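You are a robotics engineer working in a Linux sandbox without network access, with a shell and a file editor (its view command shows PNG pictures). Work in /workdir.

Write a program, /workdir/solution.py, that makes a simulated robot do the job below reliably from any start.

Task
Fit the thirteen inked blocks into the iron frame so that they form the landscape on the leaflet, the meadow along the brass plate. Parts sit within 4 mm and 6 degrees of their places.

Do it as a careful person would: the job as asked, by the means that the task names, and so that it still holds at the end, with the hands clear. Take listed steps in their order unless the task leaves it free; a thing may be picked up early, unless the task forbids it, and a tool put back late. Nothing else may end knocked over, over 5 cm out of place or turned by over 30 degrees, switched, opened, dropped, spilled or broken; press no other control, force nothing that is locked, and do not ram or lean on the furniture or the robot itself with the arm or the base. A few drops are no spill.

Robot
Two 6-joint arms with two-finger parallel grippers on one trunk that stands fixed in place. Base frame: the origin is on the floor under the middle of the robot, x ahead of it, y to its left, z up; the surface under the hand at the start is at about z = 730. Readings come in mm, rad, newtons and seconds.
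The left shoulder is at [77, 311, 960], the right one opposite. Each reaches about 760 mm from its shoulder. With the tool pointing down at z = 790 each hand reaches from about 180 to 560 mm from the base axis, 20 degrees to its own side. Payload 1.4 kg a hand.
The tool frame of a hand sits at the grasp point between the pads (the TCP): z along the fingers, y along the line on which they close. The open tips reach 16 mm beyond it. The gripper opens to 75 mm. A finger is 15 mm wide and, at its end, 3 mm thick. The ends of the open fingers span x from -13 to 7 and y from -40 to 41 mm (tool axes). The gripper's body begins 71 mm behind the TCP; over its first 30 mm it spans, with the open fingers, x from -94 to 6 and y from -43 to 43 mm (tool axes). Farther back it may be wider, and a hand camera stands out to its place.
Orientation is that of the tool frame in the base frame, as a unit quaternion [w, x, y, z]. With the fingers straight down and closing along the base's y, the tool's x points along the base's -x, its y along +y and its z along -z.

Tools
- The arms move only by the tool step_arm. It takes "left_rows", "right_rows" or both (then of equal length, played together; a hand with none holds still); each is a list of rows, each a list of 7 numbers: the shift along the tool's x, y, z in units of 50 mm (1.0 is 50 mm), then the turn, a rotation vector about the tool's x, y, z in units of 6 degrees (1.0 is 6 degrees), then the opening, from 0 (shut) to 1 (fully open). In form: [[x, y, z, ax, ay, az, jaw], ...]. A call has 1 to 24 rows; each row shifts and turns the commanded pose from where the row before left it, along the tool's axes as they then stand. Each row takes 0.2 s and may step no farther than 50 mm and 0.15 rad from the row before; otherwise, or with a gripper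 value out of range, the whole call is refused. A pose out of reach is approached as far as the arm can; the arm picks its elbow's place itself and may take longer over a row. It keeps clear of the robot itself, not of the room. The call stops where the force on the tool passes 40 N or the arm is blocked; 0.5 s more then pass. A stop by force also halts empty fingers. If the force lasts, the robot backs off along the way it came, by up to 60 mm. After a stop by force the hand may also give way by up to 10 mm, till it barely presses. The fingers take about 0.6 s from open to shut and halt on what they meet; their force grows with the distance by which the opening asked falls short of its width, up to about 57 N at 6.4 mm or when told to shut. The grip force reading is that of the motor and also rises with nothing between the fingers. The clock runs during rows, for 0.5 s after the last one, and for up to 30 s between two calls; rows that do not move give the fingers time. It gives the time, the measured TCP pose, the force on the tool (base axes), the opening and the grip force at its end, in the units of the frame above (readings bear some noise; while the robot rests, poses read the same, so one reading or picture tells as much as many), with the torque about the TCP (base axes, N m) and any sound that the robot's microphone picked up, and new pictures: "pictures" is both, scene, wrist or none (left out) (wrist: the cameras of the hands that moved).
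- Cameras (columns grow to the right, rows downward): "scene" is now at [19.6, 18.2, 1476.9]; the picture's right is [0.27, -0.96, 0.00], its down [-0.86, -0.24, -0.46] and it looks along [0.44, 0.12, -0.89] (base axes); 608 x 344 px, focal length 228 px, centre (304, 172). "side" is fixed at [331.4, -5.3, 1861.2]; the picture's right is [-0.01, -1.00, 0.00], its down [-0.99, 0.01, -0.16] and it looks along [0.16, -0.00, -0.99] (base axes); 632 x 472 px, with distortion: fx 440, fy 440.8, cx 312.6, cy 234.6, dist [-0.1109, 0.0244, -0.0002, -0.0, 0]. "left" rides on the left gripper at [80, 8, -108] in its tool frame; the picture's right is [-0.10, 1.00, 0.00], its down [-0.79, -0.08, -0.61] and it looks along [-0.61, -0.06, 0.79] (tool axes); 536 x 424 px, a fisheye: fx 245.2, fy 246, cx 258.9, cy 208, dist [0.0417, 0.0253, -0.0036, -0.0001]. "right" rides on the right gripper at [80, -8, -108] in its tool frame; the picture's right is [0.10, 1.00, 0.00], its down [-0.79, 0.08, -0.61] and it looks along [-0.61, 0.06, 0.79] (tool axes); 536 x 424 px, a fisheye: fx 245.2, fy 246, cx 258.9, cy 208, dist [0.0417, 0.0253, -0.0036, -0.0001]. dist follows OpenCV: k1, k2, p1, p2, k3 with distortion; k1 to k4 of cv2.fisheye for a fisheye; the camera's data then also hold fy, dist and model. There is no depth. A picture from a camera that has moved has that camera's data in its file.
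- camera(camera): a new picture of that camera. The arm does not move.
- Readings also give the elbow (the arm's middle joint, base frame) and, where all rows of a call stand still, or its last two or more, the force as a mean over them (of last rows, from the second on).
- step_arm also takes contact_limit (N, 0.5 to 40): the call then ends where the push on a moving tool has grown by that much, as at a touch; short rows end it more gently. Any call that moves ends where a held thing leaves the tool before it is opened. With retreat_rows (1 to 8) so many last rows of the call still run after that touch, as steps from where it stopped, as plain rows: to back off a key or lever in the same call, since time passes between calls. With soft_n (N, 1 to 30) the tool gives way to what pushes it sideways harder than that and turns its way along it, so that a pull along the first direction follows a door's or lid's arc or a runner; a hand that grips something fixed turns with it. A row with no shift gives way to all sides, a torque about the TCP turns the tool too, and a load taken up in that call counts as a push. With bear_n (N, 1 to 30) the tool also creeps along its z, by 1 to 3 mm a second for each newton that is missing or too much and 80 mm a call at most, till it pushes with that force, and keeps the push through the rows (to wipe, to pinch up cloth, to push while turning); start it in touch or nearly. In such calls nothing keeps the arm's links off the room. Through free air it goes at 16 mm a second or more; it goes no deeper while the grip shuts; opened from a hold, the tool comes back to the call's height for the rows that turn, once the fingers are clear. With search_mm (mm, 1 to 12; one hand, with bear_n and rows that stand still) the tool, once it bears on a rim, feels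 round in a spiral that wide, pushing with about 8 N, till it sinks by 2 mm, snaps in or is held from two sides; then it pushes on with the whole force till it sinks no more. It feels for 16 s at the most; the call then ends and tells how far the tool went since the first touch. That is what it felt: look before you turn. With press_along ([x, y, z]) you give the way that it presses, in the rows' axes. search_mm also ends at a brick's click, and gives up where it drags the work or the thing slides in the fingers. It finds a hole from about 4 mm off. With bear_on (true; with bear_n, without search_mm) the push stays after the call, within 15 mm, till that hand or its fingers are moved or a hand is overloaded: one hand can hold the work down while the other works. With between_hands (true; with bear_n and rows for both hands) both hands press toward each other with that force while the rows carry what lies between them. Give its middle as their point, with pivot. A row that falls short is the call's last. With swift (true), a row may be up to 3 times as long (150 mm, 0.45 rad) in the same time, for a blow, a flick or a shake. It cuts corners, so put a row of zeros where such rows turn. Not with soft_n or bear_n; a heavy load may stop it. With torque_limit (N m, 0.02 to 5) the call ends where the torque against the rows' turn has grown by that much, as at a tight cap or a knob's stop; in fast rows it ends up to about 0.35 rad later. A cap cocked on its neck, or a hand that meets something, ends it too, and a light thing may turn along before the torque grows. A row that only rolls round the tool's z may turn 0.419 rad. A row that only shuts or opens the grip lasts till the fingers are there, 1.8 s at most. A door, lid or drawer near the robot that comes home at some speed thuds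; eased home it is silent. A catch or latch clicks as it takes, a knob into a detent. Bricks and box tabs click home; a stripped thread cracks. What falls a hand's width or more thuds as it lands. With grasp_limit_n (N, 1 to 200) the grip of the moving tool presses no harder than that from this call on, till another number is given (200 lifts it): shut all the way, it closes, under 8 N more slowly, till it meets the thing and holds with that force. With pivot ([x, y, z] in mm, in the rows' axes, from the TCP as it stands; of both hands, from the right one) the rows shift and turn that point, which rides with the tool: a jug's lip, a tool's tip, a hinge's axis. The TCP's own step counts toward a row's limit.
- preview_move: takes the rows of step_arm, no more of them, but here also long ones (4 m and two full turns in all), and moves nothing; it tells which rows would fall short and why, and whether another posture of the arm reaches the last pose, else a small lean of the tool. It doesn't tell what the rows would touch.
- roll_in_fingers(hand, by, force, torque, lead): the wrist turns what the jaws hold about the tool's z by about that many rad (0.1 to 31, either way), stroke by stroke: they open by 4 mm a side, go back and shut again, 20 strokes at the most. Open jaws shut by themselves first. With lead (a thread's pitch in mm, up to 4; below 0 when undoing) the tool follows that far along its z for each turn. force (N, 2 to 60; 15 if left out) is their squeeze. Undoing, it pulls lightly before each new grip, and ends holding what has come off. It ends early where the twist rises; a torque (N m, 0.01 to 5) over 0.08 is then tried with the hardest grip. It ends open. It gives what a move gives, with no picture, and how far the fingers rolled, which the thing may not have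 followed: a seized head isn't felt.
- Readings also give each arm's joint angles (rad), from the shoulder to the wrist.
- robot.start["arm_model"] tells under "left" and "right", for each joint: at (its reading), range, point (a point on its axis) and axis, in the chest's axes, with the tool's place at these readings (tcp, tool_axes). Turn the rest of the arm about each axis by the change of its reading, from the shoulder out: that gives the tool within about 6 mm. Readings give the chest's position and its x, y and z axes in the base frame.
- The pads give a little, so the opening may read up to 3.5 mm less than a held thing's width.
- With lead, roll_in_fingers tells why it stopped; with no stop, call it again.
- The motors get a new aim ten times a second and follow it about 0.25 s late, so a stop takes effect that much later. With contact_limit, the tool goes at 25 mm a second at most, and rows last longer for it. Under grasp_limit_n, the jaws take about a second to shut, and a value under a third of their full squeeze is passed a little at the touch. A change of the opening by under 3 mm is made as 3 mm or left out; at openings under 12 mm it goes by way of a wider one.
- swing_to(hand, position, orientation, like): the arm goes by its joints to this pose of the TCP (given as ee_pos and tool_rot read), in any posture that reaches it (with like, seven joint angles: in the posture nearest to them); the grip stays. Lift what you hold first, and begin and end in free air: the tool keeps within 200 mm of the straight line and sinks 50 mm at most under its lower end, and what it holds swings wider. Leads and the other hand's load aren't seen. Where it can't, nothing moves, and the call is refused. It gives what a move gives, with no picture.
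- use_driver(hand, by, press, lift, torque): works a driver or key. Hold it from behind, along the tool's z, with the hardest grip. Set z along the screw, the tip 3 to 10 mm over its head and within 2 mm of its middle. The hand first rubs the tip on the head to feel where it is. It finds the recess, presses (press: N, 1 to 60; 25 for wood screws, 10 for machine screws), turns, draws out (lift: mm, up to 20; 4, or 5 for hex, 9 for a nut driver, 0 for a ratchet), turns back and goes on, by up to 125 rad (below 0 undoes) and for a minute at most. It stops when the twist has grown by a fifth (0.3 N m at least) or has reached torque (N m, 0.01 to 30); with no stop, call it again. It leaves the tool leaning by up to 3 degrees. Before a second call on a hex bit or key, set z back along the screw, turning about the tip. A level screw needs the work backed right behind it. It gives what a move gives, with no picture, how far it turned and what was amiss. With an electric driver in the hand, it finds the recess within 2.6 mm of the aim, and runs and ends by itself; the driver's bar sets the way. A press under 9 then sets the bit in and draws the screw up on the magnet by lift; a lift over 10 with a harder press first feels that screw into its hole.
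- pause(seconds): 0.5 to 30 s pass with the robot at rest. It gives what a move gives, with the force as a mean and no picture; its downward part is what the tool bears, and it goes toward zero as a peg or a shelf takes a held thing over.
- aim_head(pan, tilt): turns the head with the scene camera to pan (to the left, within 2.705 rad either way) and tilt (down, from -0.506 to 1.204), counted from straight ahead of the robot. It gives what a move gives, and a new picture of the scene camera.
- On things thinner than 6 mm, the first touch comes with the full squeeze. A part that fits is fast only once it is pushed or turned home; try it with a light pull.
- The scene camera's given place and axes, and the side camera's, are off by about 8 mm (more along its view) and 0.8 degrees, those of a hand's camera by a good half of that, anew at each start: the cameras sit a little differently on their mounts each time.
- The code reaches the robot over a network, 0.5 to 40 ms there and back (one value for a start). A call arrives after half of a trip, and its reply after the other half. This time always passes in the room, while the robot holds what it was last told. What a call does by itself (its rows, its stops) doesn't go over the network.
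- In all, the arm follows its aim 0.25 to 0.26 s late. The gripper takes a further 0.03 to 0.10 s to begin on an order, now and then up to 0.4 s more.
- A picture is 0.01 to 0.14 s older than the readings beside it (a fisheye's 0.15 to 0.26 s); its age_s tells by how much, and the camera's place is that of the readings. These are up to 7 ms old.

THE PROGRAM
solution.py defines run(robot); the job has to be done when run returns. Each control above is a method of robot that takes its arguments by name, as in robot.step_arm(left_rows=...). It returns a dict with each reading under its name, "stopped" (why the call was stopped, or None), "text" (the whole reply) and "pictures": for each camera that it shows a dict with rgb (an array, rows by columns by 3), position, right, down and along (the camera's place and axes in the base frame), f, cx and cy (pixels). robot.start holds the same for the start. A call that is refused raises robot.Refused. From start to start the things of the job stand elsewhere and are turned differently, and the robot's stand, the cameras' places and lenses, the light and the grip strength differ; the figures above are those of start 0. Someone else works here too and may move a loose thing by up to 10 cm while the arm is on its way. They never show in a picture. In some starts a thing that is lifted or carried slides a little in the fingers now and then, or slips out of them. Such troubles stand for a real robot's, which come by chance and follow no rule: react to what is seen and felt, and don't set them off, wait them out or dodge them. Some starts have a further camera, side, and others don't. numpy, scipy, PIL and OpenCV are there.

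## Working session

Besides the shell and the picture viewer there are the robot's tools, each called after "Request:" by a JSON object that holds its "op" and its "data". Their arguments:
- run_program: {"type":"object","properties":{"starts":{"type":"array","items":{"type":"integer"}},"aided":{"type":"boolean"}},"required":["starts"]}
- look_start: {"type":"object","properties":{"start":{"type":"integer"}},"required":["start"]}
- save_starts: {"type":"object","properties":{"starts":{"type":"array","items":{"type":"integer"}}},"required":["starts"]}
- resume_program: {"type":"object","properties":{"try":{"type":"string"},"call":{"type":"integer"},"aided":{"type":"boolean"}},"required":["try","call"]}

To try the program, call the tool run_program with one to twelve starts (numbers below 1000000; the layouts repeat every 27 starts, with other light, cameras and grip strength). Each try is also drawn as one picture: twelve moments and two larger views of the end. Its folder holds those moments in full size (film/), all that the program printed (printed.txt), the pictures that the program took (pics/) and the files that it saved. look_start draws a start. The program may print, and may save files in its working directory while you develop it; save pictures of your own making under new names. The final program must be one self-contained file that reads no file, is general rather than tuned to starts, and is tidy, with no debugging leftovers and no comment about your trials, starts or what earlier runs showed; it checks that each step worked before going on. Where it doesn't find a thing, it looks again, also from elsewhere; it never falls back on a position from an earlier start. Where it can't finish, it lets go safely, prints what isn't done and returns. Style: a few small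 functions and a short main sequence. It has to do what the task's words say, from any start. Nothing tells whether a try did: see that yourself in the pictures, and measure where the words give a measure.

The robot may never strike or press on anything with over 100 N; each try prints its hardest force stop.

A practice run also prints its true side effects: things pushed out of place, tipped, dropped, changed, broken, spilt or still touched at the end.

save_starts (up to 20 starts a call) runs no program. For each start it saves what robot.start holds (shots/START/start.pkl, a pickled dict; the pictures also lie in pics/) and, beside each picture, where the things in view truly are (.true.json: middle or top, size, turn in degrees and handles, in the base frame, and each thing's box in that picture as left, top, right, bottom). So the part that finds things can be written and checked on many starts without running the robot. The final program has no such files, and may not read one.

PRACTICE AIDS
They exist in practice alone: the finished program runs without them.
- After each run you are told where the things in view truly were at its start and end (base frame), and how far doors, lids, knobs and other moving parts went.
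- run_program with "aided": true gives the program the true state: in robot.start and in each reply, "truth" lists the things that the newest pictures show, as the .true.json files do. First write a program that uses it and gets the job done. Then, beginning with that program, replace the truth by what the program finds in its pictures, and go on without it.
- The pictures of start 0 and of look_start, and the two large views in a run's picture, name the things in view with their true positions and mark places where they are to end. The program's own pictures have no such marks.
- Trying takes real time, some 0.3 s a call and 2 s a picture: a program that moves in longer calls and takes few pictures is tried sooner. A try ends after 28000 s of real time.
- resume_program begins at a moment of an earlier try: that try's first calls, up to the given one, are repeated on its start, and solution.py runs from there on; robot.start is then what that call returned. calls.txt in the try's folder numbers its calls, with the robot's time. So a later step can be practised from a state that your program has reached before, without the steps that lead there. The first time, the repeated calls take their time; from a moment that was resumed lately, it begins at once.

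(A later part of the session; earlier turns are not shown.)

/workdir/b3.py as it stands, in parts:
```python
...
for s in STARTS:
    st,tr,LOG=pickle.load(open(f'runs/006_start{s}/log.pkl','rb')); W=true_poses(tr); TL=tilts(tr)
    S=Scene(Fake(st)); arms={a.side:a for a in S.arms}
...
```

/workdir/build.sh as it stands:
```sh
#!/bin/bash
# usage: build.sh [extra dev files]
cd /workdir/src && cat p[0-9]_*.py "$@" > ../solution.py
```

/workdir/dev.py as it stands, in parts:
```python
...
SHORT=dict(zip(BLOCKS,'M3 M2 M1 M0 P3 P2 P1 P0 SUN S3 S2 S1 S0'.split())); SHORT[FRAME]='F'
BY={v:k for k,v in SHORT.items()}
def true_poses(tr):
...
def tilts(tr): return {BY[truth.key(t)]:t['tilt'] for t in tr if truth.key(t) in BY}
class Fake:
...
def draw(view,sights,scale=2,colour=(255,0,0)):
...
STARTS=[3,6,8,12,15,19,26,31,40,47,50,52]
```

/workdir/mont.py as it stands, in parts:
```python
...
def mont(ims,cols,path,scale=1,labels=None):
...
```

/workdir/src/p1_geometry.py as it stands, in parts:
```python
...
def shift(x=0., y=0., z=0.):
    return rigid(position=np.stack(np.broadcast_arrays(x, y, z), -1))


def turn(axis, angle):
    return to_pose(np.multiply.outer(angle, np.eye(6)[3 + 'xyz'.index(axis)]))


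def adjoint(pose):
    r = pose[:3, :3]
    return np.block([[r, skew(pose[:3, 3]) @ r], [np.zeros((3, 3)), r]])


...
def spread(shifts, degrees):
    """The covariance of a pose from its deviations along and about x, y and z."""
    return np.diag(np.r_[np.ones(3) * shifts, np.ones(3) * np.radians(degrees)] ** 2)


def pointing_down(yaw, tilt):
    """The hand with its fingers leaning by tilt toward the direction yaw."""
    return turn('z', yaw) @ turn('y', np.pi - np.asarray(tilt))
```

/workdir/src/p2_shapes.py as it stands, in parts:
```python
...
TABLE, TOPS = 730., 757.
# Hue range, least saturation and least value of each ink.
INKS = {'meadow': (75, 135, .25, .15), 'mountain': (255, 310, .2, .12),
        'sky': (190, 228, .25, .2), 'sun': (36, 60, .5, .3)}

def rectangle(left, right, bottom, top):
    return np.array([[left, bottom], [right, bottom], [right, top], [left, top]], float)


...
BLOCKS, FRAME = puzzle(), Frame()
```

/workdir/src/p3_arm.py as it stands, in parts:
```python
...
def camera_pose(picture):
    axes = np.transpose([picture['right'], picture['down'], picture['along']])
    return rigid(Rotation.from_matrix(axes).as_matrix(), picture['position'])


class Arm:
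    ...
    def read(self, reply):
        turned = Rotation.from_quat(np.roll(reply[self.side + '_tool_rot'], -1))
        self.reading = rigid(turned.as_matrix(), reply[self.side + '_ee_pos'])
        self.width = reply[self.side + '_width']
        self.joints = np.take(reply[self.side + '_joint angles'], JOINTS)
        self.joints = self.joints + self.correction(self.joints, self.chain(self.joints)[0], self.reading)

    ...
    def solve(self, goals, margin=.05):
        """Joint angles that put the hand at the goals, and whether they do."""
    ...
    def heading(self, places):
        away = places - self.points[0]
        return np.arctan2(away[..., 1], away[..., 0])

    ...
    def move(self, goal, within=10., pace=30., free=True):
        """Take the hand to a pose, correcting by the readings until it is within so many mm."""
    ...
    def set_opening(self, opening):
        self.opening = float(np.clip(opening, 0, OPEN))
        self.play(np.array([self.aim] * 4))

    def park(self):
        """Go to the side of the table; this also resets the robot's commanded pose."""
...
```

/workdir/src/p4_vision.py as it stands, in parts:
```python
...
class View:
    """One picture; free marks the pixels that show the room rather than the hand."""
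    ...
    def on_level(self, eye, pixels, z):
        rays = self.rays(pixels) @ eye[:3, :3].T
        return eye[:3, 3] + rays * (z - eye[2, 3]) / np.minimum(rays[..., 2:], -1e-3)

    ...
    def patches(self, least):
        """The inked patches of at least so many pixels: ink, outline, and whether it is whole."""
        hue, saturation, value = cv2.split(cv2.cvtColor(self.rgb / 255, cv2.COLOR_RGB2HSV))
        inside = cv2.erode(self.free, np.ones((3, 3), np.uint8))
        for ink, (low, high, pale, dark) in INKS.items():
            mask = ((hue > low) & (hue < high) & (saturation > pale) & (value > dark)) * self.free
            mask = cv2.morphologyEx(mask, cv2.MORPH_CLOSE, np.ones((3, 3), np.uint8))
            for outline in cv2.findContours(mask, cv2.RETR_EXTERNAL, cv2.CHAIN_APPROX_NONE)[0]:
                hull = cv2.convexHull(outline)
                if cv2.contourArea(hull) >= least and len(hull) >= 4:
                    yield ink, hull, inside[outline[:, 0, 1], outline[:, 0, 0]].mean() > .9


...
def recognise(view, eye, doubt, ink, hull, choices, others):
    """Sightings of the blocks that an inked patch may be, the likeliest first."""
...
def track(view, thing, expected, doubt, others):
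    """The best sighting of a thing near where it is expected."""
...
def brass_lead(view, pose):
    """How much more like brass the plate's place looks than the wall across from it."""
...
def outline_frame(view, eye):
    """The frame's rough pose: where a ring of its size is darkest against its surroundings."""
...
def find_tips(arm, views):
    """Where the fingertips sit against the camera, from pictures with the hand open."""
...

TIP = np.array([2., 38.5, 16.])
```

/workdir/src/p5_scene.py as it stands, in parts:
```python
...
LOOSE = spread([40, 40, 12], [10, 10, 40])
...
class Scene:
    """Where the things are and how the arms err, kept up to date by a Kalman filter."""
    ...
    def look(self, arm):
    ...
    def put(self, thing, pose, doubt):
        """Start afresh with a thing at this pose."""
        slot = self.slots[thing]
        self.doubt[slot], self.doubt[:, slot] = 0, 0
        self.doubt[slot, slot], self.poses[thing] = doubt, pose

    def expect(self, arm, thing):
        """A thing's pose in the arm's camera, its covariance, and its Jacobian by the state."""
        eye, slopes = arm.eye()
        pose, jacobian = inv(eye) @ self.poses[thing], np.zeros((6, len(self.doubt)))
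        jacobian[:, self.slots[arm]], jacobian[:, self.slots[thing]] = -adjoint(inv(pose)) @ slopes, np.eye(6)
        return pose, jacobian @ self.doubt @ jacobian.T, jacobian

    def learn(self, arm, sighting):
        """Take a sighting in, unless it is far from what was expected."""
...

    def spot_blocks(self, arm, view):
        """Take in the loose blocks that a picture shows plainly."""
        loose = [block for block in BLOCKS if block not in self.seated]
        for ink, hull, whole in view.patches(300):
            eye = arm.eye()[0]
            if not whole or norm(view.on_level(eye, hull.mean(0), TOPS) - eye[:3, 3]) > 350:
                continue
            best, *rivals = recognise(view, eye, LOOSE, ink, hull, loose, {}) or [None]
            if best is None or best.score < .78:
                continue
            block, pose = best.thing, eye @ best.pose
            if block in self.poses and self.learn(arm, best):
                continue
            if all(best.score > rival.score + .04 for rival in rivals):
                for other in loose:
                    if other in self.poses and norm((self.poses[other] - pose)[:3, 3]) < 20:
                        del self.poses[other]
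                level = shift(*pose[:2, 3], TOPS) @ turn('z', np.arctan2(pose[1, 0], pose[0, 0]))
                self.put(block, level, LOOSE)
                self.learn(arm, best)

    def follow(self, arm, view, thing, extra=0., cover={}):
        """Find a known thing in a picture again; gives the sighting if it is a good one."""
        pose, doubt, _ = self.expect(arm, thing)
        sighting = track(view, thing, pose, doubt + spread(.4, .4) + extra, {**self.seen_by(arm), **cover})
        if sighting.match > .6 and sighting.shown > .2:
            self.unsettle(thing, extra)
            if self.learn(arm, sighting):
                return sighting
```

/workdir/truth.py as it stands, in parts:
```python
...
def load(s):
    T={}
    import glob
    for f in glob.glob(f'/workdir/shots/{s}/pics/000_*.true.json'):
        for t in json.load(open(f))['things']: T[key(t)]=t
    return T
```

View /workdir/start0/pics/000_side.png

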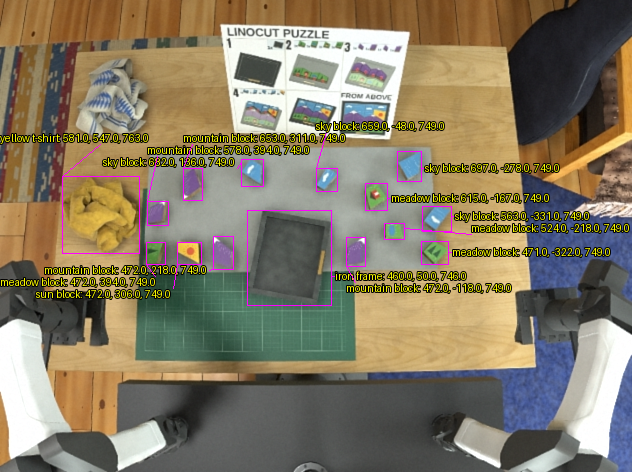

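```bash
cd /workdir && ./build.sh && time python b3.py; cat truth.py mont.py; ls runs/006_start3; ls shots/0 shots/0/pics
```

```text
3 1.5s missing [] pos [-7.  -2.4 -1.8] [2.  1.3 3.6] ang [1.6 1.7 0.8] frame [ 0.76  0.86 24.81  0.78  1.    5.55]
    inn [ 0.   0.   6.6  4.5  0.   4.7  7.2  0.   0.   5.3 22.1  2.9  7.5  6.5  0. ]
6 1.6s missing [] pos [-5.8 -5.4  2.4] [1.3 0.8 2.8] ang [9.6 1.6 0.8] frame [0.74 1.   5.06 0.88 0.97 3.04]
    inn [0.  0.  7.7 4.5 3.  1.8 0.  0.  5.2 0.2 7.  8.7 6.  3.2 1.2]
8 1.5s missing ['M3'] pos [-4.4  8.7 -3. ] [4.2 3.1 3.5] ang [1.9 1.5 1.3] frame [ 0.75  0.97 15.73  0.89  0.91  2.69]
    inn [ 0.  12.9 12.9  8.3  9.4  6.2  0.   0.   0.   0.   1.9  2.   3.2  3.   0. ]
12 1.4s missing [] pos [-2.  -1.5 -1.9] [3.5 1.3 1.3] ang [1.7 1.8 1.2] frame [ 0.83  0.96 16.31  0.81  1.    8.03]
    inn [0.  0.4 7.6 6.1 3.6 0.  0.  0.  0.  0.3 3.3 3.1 0.4 4.8 0. ]
15 1.6s missing ['M3'] pos [-11.3   1.8  -0.5] [3.1 1.8 3.8] ang [4.4 6.2 1.1] frame [ 0.81  0.97  7.04  0.83  0.95 19.7 ]
    inn [ 0.   0.   4.8 20.4 10.5  0.   0.  10.   0.   5.3  4.1  5.7  5.1  9.4  0. ]
19 1.7s missing ['M3'] pos [-1.7 -5.9 -1.7] [3.1 3.2 2.6] ang [1.5 1.3 1.6] frame [ 0.86  1.    5.88  0.83  1.   10.67]
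    inn [ 0.   0.   8.4  9.3  2.8  0.   0.   0.  12.3  0.5  0.   7.4 10.4 10.   0. ]
26 1.6s missing ['M3'] pos [-3.6 -1.8 -1.6] [3. 2. 1.] ang [1.3 2.1 1.3] frame [ 0.83  1.    6.77  0.89  0.97 10.83]
    inn [ 0.   0.   7.7  5.9  3.6  0.   0.   0.6 11.4  7.8  3.3  8.2  4.7  9.1  3.2]
31 1.7s missing [] pos [-14.9  -0.7  -1.8] [1.9 1.7 3.5] ang [2.4 1.  0.8] frame [ 0.92  1.   24.73  0.86  0.97  6.81]
    inn [ 0.   0.  14.1  7.4  8.   3.9  4.9  0.6  0.   0.2  0.   7.2  5.4  4.1  1.2]
40 1.4s missing [] pos [-6.6 -0.6 -2.6] [2.9 2.5 4.1] ang [2.4 2.8 0.8] frame [ 0.85  0.99 19.08  0.79  1.   19.29]
    inn [ 0.   0.1  3.5  3.3  3.8  0.7  0.   0.   0.   0.6  3.5  8.7 11.2  3.6  0. ]
47 1.9s missing ['M3'] pos [-4.8 -7.  -2.5] [3.9 2.5 3. ] ang [1.5 1.6 1.6] frame [ 0.76  0.97 15.08  0.74  1.    4.59]
    inn [0.  0.  4.1 6.1 9.8 4.2 0.  0.  0.  2.6 0.  1.2 5.7 2.1 4.6]
50 1.9s missing ['M3', 'M0'] pos [-6.8  0.8 -2.5] [0.9 1.6 2.1] ang [1.3 2.3 1.4] frame [ 0.81  0.88 26.12  0.79  1.    5.  ]
    inn [0.  0.  4.1 3.8 3.4 0.  0.  0.  7.3 5.7 6.1 0.  3.  7.2 0. ]
52 1.3s missing [] pos [-4.5  0.   1. ] [1.8 1.9 3.3] ang [3.4 7.9 2.1] frame [ 0.74  0.94 28.21  0.7   0.97 10.7 ]
    inn [ 0.   0.3  4.7 10.9  0.1  0.1  1.1  0.  11.  20.3  0.   6.   8.9  7.9  0. ]
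import json,pickle
SZ=[(41,51),(49,51),(37,45),(53,45),(41,75),(49,79),(37,63),(53,69),(41,61),(49,69),(37,69),(53,59),(53,31)]
NM=['M0','M1','M2','M3','P0','P1','P2','P3','S0','S1','S2','SUN','S3']
def key(t):
    if 'block' in t['name']:
        s=(round(t['size'][0]),round(t['size'][1]))
        return NM[SZ.index(s)] if s in SZ else (t['name'],s)
    return t['name']
def load(s):
    T={}
    import glob
    for f in glob.glob(f'/workdir/shots/{s}/pics/000_*.true.json'):
        for t in json.load(open(f))['things']: T[key(t)]=t
    return T
import cv2,numpy as np
def mont(ims,cols,path,scale=1,labels=None):
    ims=[cv2.resize(a,None,fx=scale,fy=scale,interpolation=cv2.INTER_CUBIC if scale>1 else cv2.INTER_AREA) if scale!=1 else a.copy() for a in ims]
    H=max(a.shape[0] for a in ims);W=max(a.shape[1] for a in ims)
    rows=-(-len(ims)//cols); out=np.zeros((rows*H,cols*W,3),np.uint8)
    for i,a in enumerate(ims):
        a=np.ascontiguousarray(a)
        if a.ndim==2: a=np.dstack([a]*3)
        if labels is not None: cv2.putText(a,str(labels[i]),(4,16),0,0.5,(255,0,0),2)
        out[i//cols*H:i//cols*H+a.shape[0],i%cols*W:i%cols*W+a.shape[1]]=a
    cv2.imwrite(path,out[...,::-1])
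calls.txt
film
film.png
log.pkl
pics
printed.txt
solution.py
shots/0:
pics
start.pkl

shots/0/pics:
000_left.json
000_left.png
000_left.true.json
000_right.json
000_right.png
000_right.true.json
000_scene.json
000_scene.png
000_scene.true.json
000_side.json
000_side.png
000_side.true.json
real	0m26.937s
user	0m24.531s
sys	0m0.748s
```

```bash
cd /workdir && cat > b4.py <<'E'
from dev import *
ims=[]
for s in [8,15,19,26,47,50]:
    st,tr,LOG=pickle.load(open(f'runs/006_start{s}/log.pkl','rb')); W=true_poses(tr); TL=tilts(tr)
    S=Scene(Fake(st)); arms={a.side:a for a in S.arms}
    for k,e in enumerate(LOG[1:],1):
        a=arms[e['side']];a.joints=e['joints'];a.snapshot=lambda:e['pic']
        v=S.look(a)
        for nm in ['M3']+(['M0'] if s==50 else []):
          if norm(e['spot'][:2]-W[BY[nm]][:2,3])<8:
            eye=a.eye()[0];sg=[]
            for ink,hull,whole in v.patches(300):
                if ink!='meadow':continue
                r=recognise(v,eye,LOOSE,ink,hull,BLOCKS,{})
                print(s,k,nm,hull.mean(0).round(),whole,[(SHORT[x.thing],round(x.score,2),round(x.match,2)) for x in r])
                if r: sg.append((r[0].thing,r[0].pose,SHORT[r[0].thing]))
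            ims.append(draw(v,sg,2)[:400,300:800])
        S.spot_blocks(a,v)
        if len(a.open_views)>=5 and not a.tips_known: a.tips=find_tips(a,a.open_views);a.tips_known=True
mont(ims,4,'v/a.png')
E
python b4.py
```

```text
8 3 M3 [[248. 131.]] True [('M3', np.float64(0.75), np.float64(0.83)), ('M1', np.float64(0.62), np.float64(0.8))]
15 1 M3 [[248. 202.]] True []
15 1 M3 [[152. 147.]] True []
15 1 M3 [[263. 153.]] True []
19 1 M3 [[264. 147.]] True []
26 2 M3 [[280. 145.]] True []
26 2 M3 [[258.  73.]] True []
47 1 M3 [[250. 145.]] True []
50 2 M3 [[277. 129.]] True []
50 12 M0 [[100. 176.]] True [('M2', np.float64(0.92), np.float64(0.93)), ('M0', np.float64(0.81), np.float64(0.93)), ('M1', np.float64(0.63), np.float64(0.75)), ('M0', np.float64(0.53), np.float64(0.64))]
50 12 M0 [[265. 129.]] True [('M2', np.float64(0.93), np.float64(0.97)), ('M0', np.float64(0.93), np.float64(0.97)), ('M1', np.float64(0.6), np.float64(0.9)), ('M3', np.float64(0.5), np.float64(0.9))]
```

View /workdir/v/a.png

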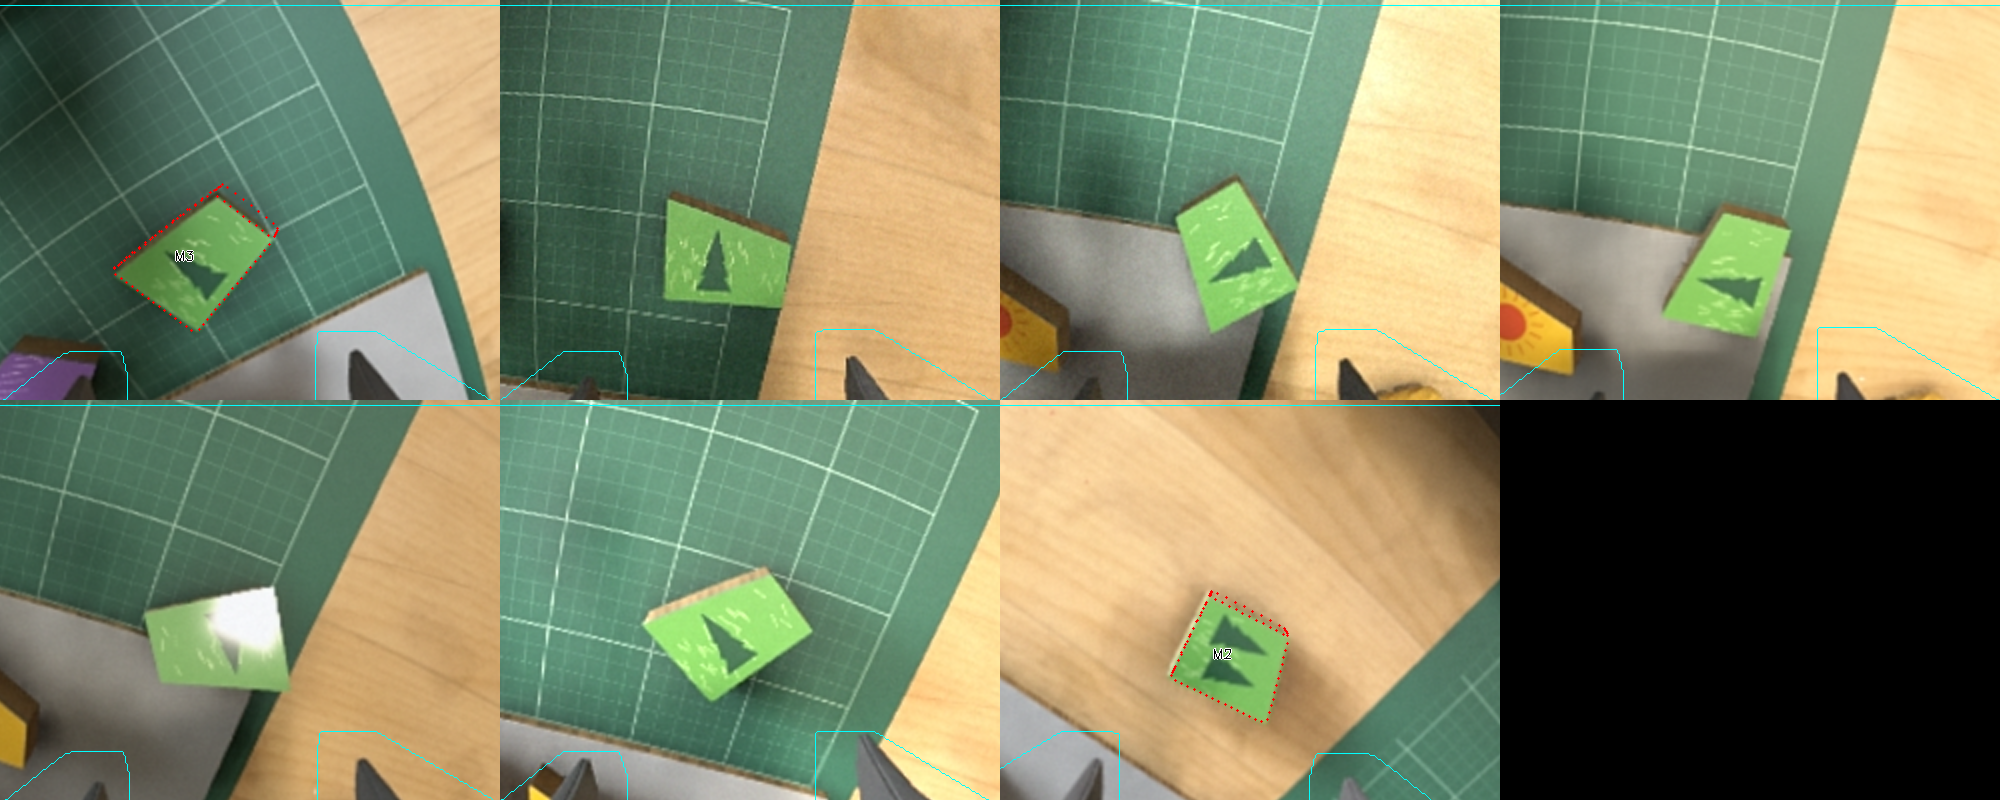

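```bash
cd /workdir && cat > b5.py <<'E'
from dev import *
ims=[]
for s in [8,15,19,26,47,50]:
    st,tr,LOG=pickle.load(open(f'runs/006_start{s}/log.pkl','rb')); W=true_poses(tr); TL=tilts(tr)
    for k,e in enumerate(LOG[1:],1):
        if norm(e['spot'][:2]-W[BY['M3']][:2,3])<8:
            v=View(e['pic']); h,sa,va=cv2.split(cv2.cvtColor(v.rgb/255,cv2.COLOR_RGB2HSV))
            col=cv2.applyColorMap(np.clip((h-80)*255/100,0,255).astype(np.uint8),cv2.COLORMAP_TURBO)[...,::-1]
            m=(((h>75)&(h<135)&(sa>.25)&(va>.15))*255).astype(np.uint8)
            ims+= [col[:220,130:400],np.dstack([m]*3)[:220,130:400]]
            ok=(h>60)&(h<190)&(sa>.25)
            print(s,np.histogram(h[100:190,210:310][ok[100:190,210:310]],np.arange(60,191,10))[0])
mont(ims,4,'v/a.png',1.4)
E
python b5.py
```

```text
8 [  33   49   65  236 1976  172  129  260 1476 3262    4    0    0]
15 [  56   56   69 1842  483  136  147 1349 2812    3    0    0    0]
19 [  33   79   96  819 1495  106  125  343  923    1    0    0    0]
26 [  80   99  213 2035  133  101  222 1495   12    0    0    0    0]
47 [  34   27  222 1698   88   99  232  385  116    0    0    0    0]
50 [  12   14   21 1882  426  156  172  918 2343 1884    0    0    0]
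```

View /workdir/v/a.png

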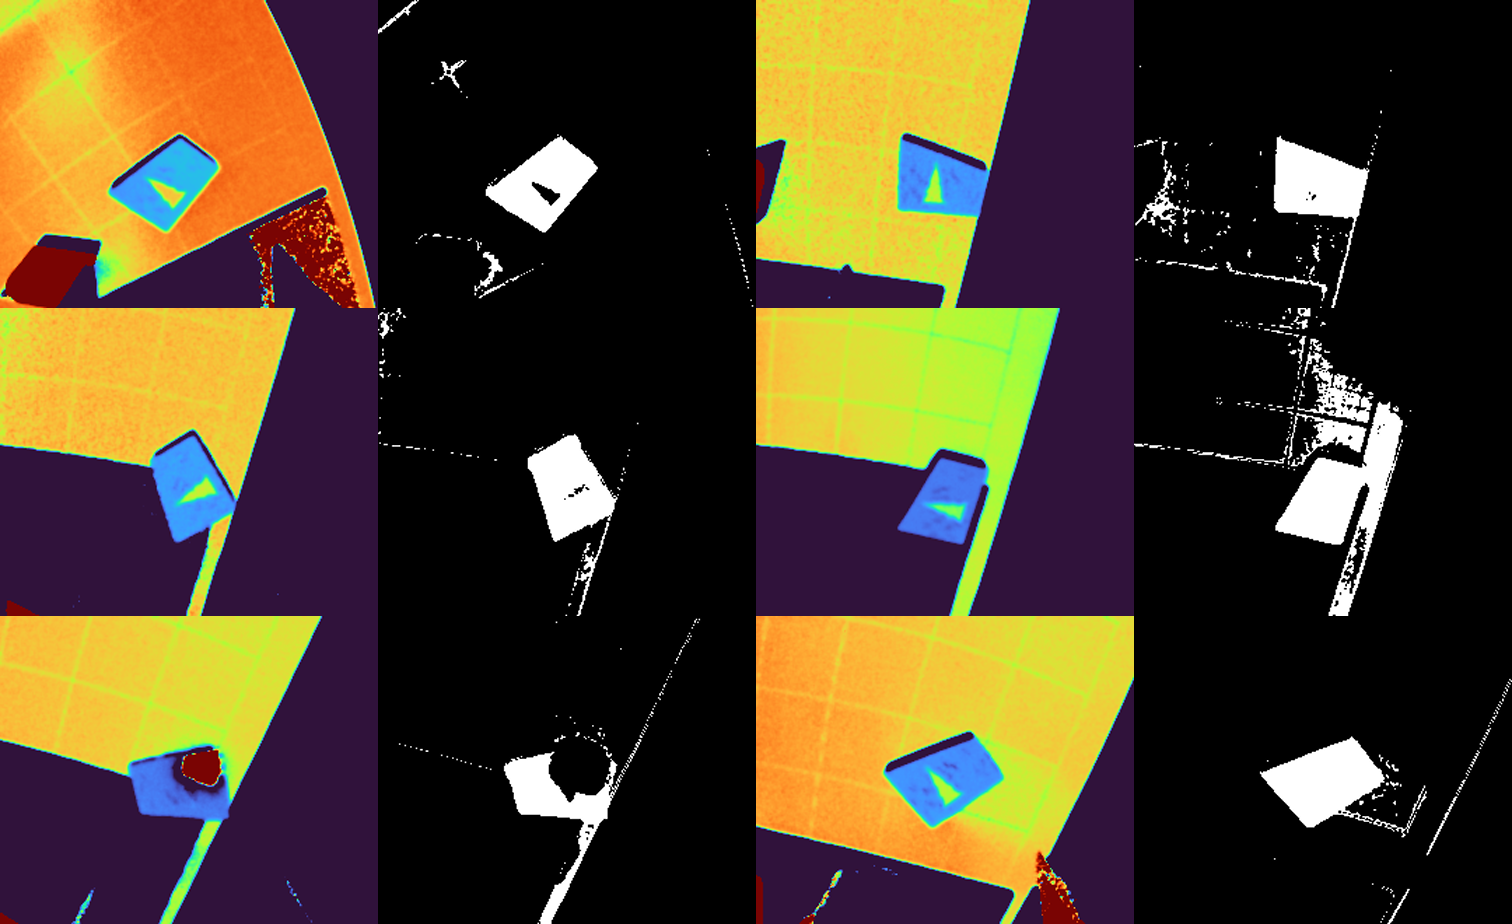

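```bash
cd /workdir && python - <<'E'
import re
p='src/p2_shapes.py';s=open(p).read();s=s.replace("'meadow': (75, 135, .25, .15)","'meadow': (72, 120, .25, .15)");open(p,'w').write(s)
p='src/p4_vision.py';s=open(p).read()
s=s.replace("""            mask = cv2.morphologyEx(mask, cv2.MORPH_CLOSE, np.ones((3, 3), np.uint8))
""","""            for step in cv2.MORPH_CLOSE, cv2.MORPH_OPEN:
                mask = cv2.morphologyEx(mask, step, np.ones((3, 3), np.uint8))
""")
s=s.replace("TIP = np.array([2., 38.5, 16.])","TIP = np.array([2., 40.3, 16.])")
open(p,'w').write(s)
E
./build.sh && python b3.py | grep -v inn
cat > b6.py <<'E'
from dev import *
ims=[]
for s in STARTS:
    st,tr,LOG=pickle.load(open(f'runs/006_start{s}/log.pkl','rb')); W=true_poses(tr)
    v=View(LOG[0]['pic']);eye=camera_pose(LOG[0]['pic'])
    sp=[(ink,v.on_level(eye,h.mean(0),TOPS)[0],cv2.contourArea(h)) for ink,h,w in v.patches(8)]
    sp=[x for x in sp if 170<x[1][0]<760 and abs(x[1][1])<520]
    P=np.array([x[1][:2] for x in sp]); B=[b for b in BLOCKS if b in W]
    D=norm(P[:,None]-np.array([W[b][:2,3] for b in B]),axis=2)
    print(s,len(sp),'missed',[SHORT[b] for b,d in zip(B,D.min(0)) if d>35],'extra',[(x[0],x[1][:2].round().tolist(),x[2]) for x,d in zip(sp,D.min(1)) if d>35])
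E
python b6.py
```

```text
3 1.3s missing [] pos [-7.8 -0.3 -1.7] [2.1 1.2 3.3] ang [2.1 1.6 1. ] frame [ 0.76  0.86 23.38  0.85  1.    5.49]
6 1.6s missing [] pos [-5.8 -5.4  2.4] [1.3 0.9 2.8] ang [9.6 1.6 0.7] frame [0.74 1.   5.04 0.88 0.97 3.02]
8 1.2s missing [] pos [-4.7  7.9 -2.4] [4.1 3.2 4. ] ang [1.9 1.5 1.3] frame [ 0.75  0.95 15.79  0.88  0.91  2.66]
12 1.6s missing [] pos [-1.5 -3.  -1.6] [4.  1.7 1.4] ang [1.4 1.7 1.3] frame [ 0.82  0.95 17.27  0.81  1.    8.08]
15 1.6s missing [] pos [-12.    0.7   0.2] [3.3 1.6 4.7] ang [1.5 6.2 1.1] frame [ 0.8   0.97  8.67  0.83  0.95 19.41]
19 1.5s missing [] pos [-1.9 -5.7 -1.7] [3.1 3.2 2.5] ang [1.4 1.5 1.6] frame [ 0.86  1.    5.51  0.83  0.99 10.13]
26 1.6s missing ['SUN'] pos [-4.7 -1.5 -2. ] [1.5 1.4 1.8] ang [1.5 2.2 1.2] frame [ 0.83  1.    8.97  0.89  0.96 11.91]
31 1.5s missing [] pos [-15.1  -0.6  -1.8] [2.  1.7 3.5] ang [2.4 1.1 0.8] frame [ 0.92  0.99 25.21  0.86  0.97  6.99]
40 1.3s missing [] pos [-7.4  0.5 -2.5] [3.2 2.9 4. ] ang [2.3 2.1 1. ] frame [ 0.85  0.99 16.52  0.78  1.    3.09]
47 1.7s missing [] pos [-4.4 -7.2 -2.4] [3.9 2.5 3. ] ang [1.6 1.6 1.6] frame [ 0.76  0.97 15.08  0.74  1.    4.43]
50 1.6s missing ['M0'] pos [-6.6 -0.5 -2.1] [1.4 1.4 2.4] ang [1.3 2.2 1.5] frame [ 0.81  0.87 26.51  0.79  1.    5.25]
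52 1.4s missing [] pos [-4.3 -0.   0.2] [1.8 1.8 2.6] ang [0.9 3.8 1.4] frame [ 0.74  0.94 28.    0.7   0.96 10.77]
3 13 missed [] extra []
6 18 missed [] extra [('meadow', [752.0, -244.0], 8.0), ('meadow', [751.0, -284.0], 56.5), ('meadow', [752.0, -209.0], 55.0), ('sun', [515.0, 432.0], 2402.5)]
8 16 missed [] extra [('meadow', [741.0, -260.0], 22.5), ('meadow', [751.0, -181.0], 28.0), ('sun', [514.0, 403.0], 1447.5)]
12 14 missed [] extra []
15 15 missed [] extra [('sun', [573.0, 492.0], 1652.5)]
19 21 missed [] extra [('sun', [219.0, -410.0], 68.0), ('sun', [542.0, -390.0], 70.0), ('sun', [626.0, -374.0], 8.5), ('sun', [602.0, -395.0], 102.0), ('sun', [738.0, -439.0], 12.0), ('sun', [700.0, -376.0], 449.5), ('sun', [680.0, -491.0], 493.5)]
26 16 missed [] extra [('meadow', [489.0, 416.0], 12.0)]
31 23 missed [] extra [('meadow', [628.0, -329.0], 37.5), ('meadow', [744.0, -146.0], 8.0), ('meadow', [744.0, -185.0], 43.0), ('meadow', [743.0, -114.0], 52.0), ('sun', [561.0, -516.0], 8.5), ('sun', [574.0, -423.0], 239.0), ('sun', [498.0, 493.0], 2303.0), ('sun', [662.0, -503.0], 19.5)]
40 22 missed [] extra [('meadow', [371.0, -230.0], 10.0), ('meadow', [743.0, 16.0], 10.0), ('meadow', [747.0, -28.0], 48.0), ('meadow', [742.0, 46.0], 65.0), ('meadow', [755.0, 127.0], 22.5), ('sun', [555.0, -362.0], 11.0), ('sun', [566.0, -310.0], 15.0), ('sun', [665.0, -399.0], 22.0)]
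47 17 missed [] extra [('sun', [577.0, -449.0], 283.0), ('sun', [695.0, 80.0], 20.5), ('sun', [645.0, -373.0], 3332.5)]
50 15 missed [] extra []
52 16 missed [] extra [('sun', [594.0, -441.0], 89.5)]
```

```bash
cd /workdir && cat > b4.py <<'E'
from dev import *
ims=[]
for s in STARTS:
    st,tr,LOG=pickle.load(open(f'runs/006_start{s}/log.pkl','rb')); W=true_poses(tr); TL=tilts(tr)
    S=Scene(Fake(st)); arms={a.side:a for a in S.arms}
    for k,e in enumerate(LOG[1:],1):
        a=arms[e['side']];a.joints=e['joints'];a.snapshot=lambda:e['pic']
        if norm(e['spot'][:2]-W[BY['SUN']][:2,3])<8:
            v=S.look(a)
            eye=a.eye()[0];sg=[]
            h,sa,va=cv2.split(cv2.cvtColor(v.rgb/255,cv2.COLOR_RGB2HSV))
            for ink,hull,whole in v.patches(300):
                if ink!='sun':continue
                r=recognise(v,eye,LOOSE,ink,hull,BLOCKS,{})
                m=cv2.fillConvexPoly(np.zeros(h.shape,np.uint8),hull,1)>0
                print(s,k,hull.mean(0).round(),whole,[(SHORT[x.thing],round(float(x.score),2),round(float(x.match),2)) for x in r],np.median(h[m]).round(),np.median(sa[m]).round(2))
                if r: sg.append((r[0].thing,r[0].pose,SHORT[r[0].thing]))
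            ims.append(draw(v,sg,1.5)[80:350,230:570])
mont(ims,6,'v/a.png')
E
python b4.py
```

```text
3 4 [[468. 194.]] False [] 44.0 0.58
3 4 [[253. 116.]] True [('SUN', 0.98, 0.99)] 54.0 0.58
6 5 [[241. 133.]] True [('SUN', 0.91, 0.93)] 41.0 0.78
8 4 [[248. 138.]] True [('SUN', 0.93, 0.98)] 41.0 0.76
8 4 [[463. 124.]] False [] 40.0 0.66
12 4 [[458. 197.]] True [] 36.0 0.69
12 4 [[452. 146.]] True [('SUN', 0.23, 0.45)] 37.0 0.69
12 4 [[254. 133.]] True [('SUN', 0.95, 0.98)] 41.0 0.7
15 4 [[462. 186.]] False [] 40.0 0.67
15 4 [[254. 141.]] True [('SUN', 0.97, 0.98)] 43.0 0.73
19 4 [[468. 191.]] False [] 41.0 0.67
19 4 [[256. 130.]] True [('SUN', 0.96, 0.97)] 57.0 0.57
26 3 [[453. 193.]] False [] 40.0 0.64
26 3 [[245. 134.]] True [] 54.0 0.54
31 3 [[247. 124.]] True [('SUN', 0.91, 0.95)] 39.0 0.7
31 3 [[479. 167.]] False [] 38.0 0.68
40 6 [[256. 121.]] True [('SUN', 0.93, 0.98)] 44.0 0.69
47 4 [[457. 196.]] False [] 40.0 0.67
47 4 [[256. 122.]] True [('SUN', 0.95, 0.98)] 45.0 0.71
50 4 [[458. 192.]] False [] 40.0 0.65
50 4 [[260. 115.]] True [('SUN', 0.95, 0.98)] 52.0 0.65
52 4 [[254. 135.]] True [('SUN', 0.98, 0.99)] 43.0 0.78
52 4 [[452. 169.]] False [] 42.0 0.64
```

View /workdir/v/a.png

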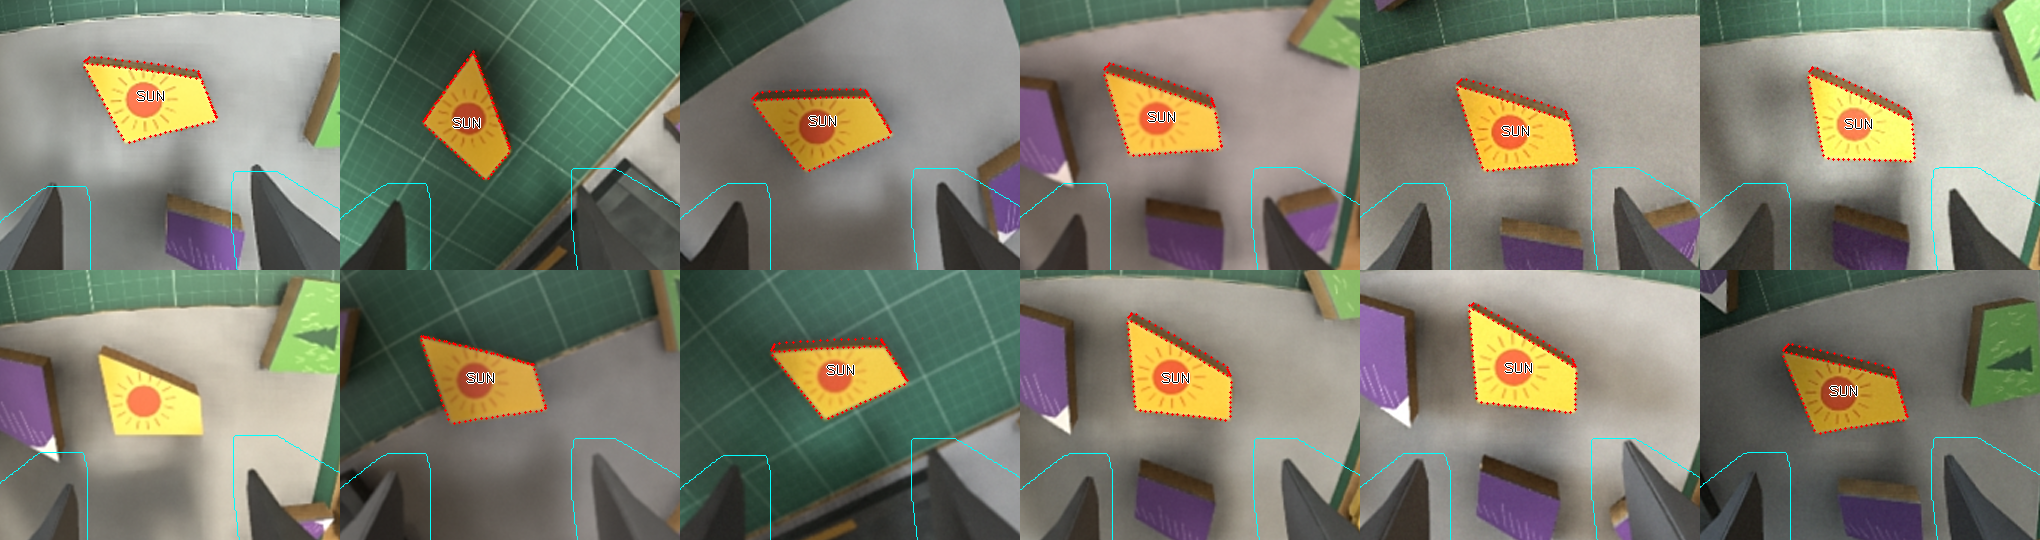

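```bash
cd /workdir && python - <<'E'
p='src/p2_shapes.py';s=open(p).read()
a=s.index("# Hue range");b=s.index("def rectangle")
s=s[:a]+"""# Hue range and least saturation of each ink, for different kinds of light.
INKS = [('meadow', 72, 120, .25), ('meadow', 65, 108, .35), ('mountain', 255, 310, .2), ('mountain', 245, 325, .1),
        ('sky', 190, 228, .25), ('sky', 180, 235, .15), ('sun', 36, 62, .5), ('sun', 46, 64, .3)]


"""+s[b:]
open(p,'w').write(s)
p='src/p4_vision.py';s=open(p).read()
s=s.replace("for ink, (low, high, pale, dark) in INKS.items():","for ink, low, high, pale in INKS:").replace("(value > dark)","(value > .14)")
open(p,'w').write(s)
p='src/p5_scene.py';s=open(p).read()
a=s.index("    def spot_blocks");b=s.index("    def follow")
s=s[:a]+'''    def spot_blocks(self, arm, view):
        """Take in the loose blocks that a picture shows plainly; gives those."""
        spotted = []
        for ink, hull, whole in view.patches(300):
            eye = arm.eye()[0]
            spot = view.on_level(eye, hull.mean(0), TOPS)[0]
            if not whole or norm(spot - eye[:3, 3]) > 350 or self.blocks_near(spot, 25, spotted + self.seated):
                continue
            choices = [block for block in BLOCKS if block not in spotted + self.seated]
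            best, *rivals = recognise(view, eye, LOOSE, ink, hull, choices, {}) or [None]
            if best is None or best.score < .78:
                continue
            block, pose = best.thing, eye @ best.pose
            if block not in self.poses or not self.learn(arm, best):
                if any(rival.score > best.score - .04 for rival in rivals):
                    continue
                for other in self.blocks_near(pose[:3, 3], 20, choices):
                    del self.poses[other]
                self.put(block, shift(*pose[:2, 3], TOPS) @ turn('z', yaw_of(pose)), LOOSE)
                self.learn(arm, best)
            spotted.append(block)
        return spotted

    def blocks_near(self, spot, distance, blocks=BLOCKS):
        return [block for block in blocks if block in self.poses and norm(self.poses[block][:2, 3] - spot[:2]) < distance]

'''+s[b:]
open(p,'w').write(s)
p='src/p1_geometry.py';s=open(p).read()
s=s.replace('''def adjoint(pose):''','''def yaw_of(pose):
    return np.arctan2(pose[1, 0] - pose[0, 1], pose[0, 0] + pose[1, 1])


def adjoint(pose):''')
open(p,'w').write(s)
E
cat > src/p6_survey.py <<'E'

# ---------------------------------------------------------------- looking round

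def ready(scene, arm):
    for other in scene.arms:
        if other is not arm:
            other.park()


def look_at(scene, arm, spot, height=200., aside=0.):
    """A picture of a spot, which shows above the fingers; None if the arm can't get one."""
    hands = pointing_down(arm.heading(spot) + aside, np.radians([0, 10, 20, 25, 30, 35, 40]))
    eyes = hands @ arm.mount
    rays = eyes[:, :3, :3] @ [0, -.34, .94]
    hands[:, :3, 3] = spot + rays * height / rays[:, 2:] - eyes[:, :3, 3]
    reached = arm.solve(hands)[1]
    if reached.any():
        ready(scene, arm)
        arm.move(hands[reached.argmax()])
        return scene.look(arm)


def overview(scene):
    """From the head's camera, with the arms aside: the frame's pose and the spots that show ink."""
    for arm in scene.arms:
        arm.park()
    view = View(scene.robot.aim_head(pan=0, tilt=1.05)['pictures']['scene'])
    eye = camera_pose(view.lens)
    pose = track(view, FRAME, inv(eye) @ outline_frame(view, eye), spread([4, 4, 6], 2), {}).pose
    spots = []
    for ink, hull, _ in view.patches(20):
        spot = view.on_level(eye, hull.mean(0), TOPS)[0]
        if 170 < spot[0] < 745 and abs(spot[1]) < 520 and cv2.contourArea(hull) < 700:
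            if all(norm(spot - other) > 25 for other in spots):
                spots.append(spot)
    return eye @ pose @ turn('z', np.pi * (brass_lead(view, pose) < 0)), spots


def survey(scene):
    """Find the frame and the blocks, and get to know the arms on the way."""
    frame, spots = overview(scene)
    scene.put(FRAME, frame, spread([12, 12, 10], 2))
    for arm in scene.arms:
        for spot in sorted((s for s in spots if s[1] * arm.sign > 0), key=lambda s: -abs(s[1])):
            view = look_at(scene, arm, spot)
            if view:
                scene.spot_blocks(arm, view)
        for aside in -.7, .7, 0:
            view = look_at(scene, arm, scene.poses[FRAME][:3, 3], 240, aside)
            if view:
                scene.spot_blocks(arm, view)
                scene.follow(arm, view, FRAME)
        arm.tips, arm.tips_known = find_tips(arm, arm.open_views), True
E
cat > src/x_touch.py <<'E'

import pickle,time,sys
sys.path.insert(0,'/workdir')
np.set_printoptions(precision=1,suppress=True,linewidth=200)
def run(robot):
    t0=time.time();LOG=[]
    S=Scene(robot); survey(S)
    print('missing',[b.name for b in BLOCKS if b not in S.poses],time.time()-t0)
    try:
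      for a in S.arms[::-1]:
        ready(S,a)
        print(a.side,'tips',a.tips[:3,3],len(a.open_views))
        B=[b for b in BLOCKS if b in S.poses and S.poses[b][2,2]>.998 and b.name!='sky block 4' and 330<norm((S.poses[b][:3,3]-a.points[0])[:2])<470]
        if not B: print('none');continue
        b=min(B,key=lambda b:-S.poses[b][1,3]*a.sign)
        for tilt in 0,15,30:
            a.set_opening(75)
            hand=lambda h:shift(*S.poses[b][:3,3])@shift(z=h)@pointing_down(a.heading(S.poses[b][:3,3]),np.radians(tilt))@shift(z=-16)
            a.move(hand(50),3); v=S.look(a); g=S.follow(a,v,b)
            LOG.append(dict(side=a.side,kind='hover',tilt=tilt,pic=v.lens,block=b.name,tips=a.tips,mount=a.mount,width=a.width,pose=S.expect(a,b)[0]))
            a.move(hand(15),3); v=S.look(a); g=S.follow(a,v,b)
            LOG.append(dict(side=a.side,kind='near',tilt=tilt,pic=v.lens,block=b.name,tips=a.tips,mount=a.mount,width=a.width,pose=S.expect(a,b)[0]))
            a.set_opening(0)
            a.move(hand(-8),50,pace=6,free=False)
            pre=(inv(S.poses[b])@a.hand()@shift(z=16))[:3,3]
            v=S.look(a); g=S.follow(a,v,b)
            if g:
                T=inv(g.pose)@inv(a.mount)@a.tips@shift(z=16)
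                print(b.name,tilt,'match %.2f %.2f'%(g.match,g.shown),'pre',pre,'seen',T[:3,3],'ekf',(inv(S.poses[b])@a.hand()@shift(z=16))[:3,3])
            else: print('lost',pre)
            LOG.append(dict(side=a.side,kind='touch',tilt=tilt,pic=v.lens,block=b.name,tips=a.tips,mount=a.mount,width=a.width,pose=S.expect(a,b)[0]))
            a.move(hand(50),50,free=False)
        a.set_opening(75); a.park()
    finally:
        pickle.dump(LOG,open('log.pkl','wb')); print('real',time.time()-t0)
E
./build.sh x_touch.py && python b3.py | grep -v inn
```

```text
3 1.7s missing [] pos [-7.9 -0.5 -1.8] [2.1 1.2 3.2] ang [2.1 1.7 1. ] frame [ 0.76  0.86 23.45  0.84  1.    5.01]
6 1.6s missing [] pos [-6.5 -5.5  2.4] [1.3 1.  3.3] ang [1.  1.5 0.9] frame [0.71 1.   5.05 0.88 0.97 3.24]
8 1.3s missing [] pos [-4.7  8.1 -2.4] [4.2 3.2 4. ] ang [1.9 1.5 1.3] frame [ 0.75  0.95 15.75  0.88  0.91  2.7 ]
12 1.7s missing [] pos [-1.4 -3.1 -1.5] [4.  1.7 1.3] ang [1.4 1.7 1.3] frame [ 0.83  0.96 17.42  0.81  1.    8.22]
15 1.6s missing [] pos [-11.1   1.7  -0.1] [3.3 1.6 4.5] ang [4.4 6.2 1.1] frame [ 0.8   0.97  8.64  0.83  0.95 19.21]
19 1.9s missing [] pos [-3.5 -7.9 -1.3] [2.3 1.8 2.9] ang [1.2 1.6 0.9] frame [ 0.86  1.    3.2   0.83  0.99 13.48]
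26 1.6s missing [] pos [-4.5 -1.5 -2. ] [1.5 1.3 1.8] ang [1.6 2.2 1.3] frame [ 0.83  1.    8.89  0.89  0.96 12.52]
31 1.7s missing [] pos [-13.1   3.8  -2.1] [1.6 1.7 3.8] ang [2.6 1.4 0.7] frame [ 0.92  0.99 21.61  0.86  0.97  7.53]
40 1.6s missing [] pos [-6.8  0.2 -2.5] [3.1 2.6 4. ] ang [2.3 2.  1.1] frame [ 0.86  0.99 19.13  0.78  1.    3.76]
47 1.7s missing [] pos [-4.4 -7.2 -2.4] [3.9 2.4 3. ] ang [1.6 1.6 1.6] frame [ 0.76  0.97 14.99  0.74  1.    4.44]
50 2.1s missing ['M0'] pos [-7.6 -0.3 -1.9] [1.3 1.5 2.4] ang [1.4 2.4 1.5] frame [ 0.81  0.87 27.04  0.79  1.    4.84]
52 1.7s missing ['M2'] pos [-2.4  1.7 -0.2] [2.7 2.7 2.4] ang [1.1 3.8 0.9] frame [ 0.74  0.94 23.89  0.7   0.96 12.47]
```

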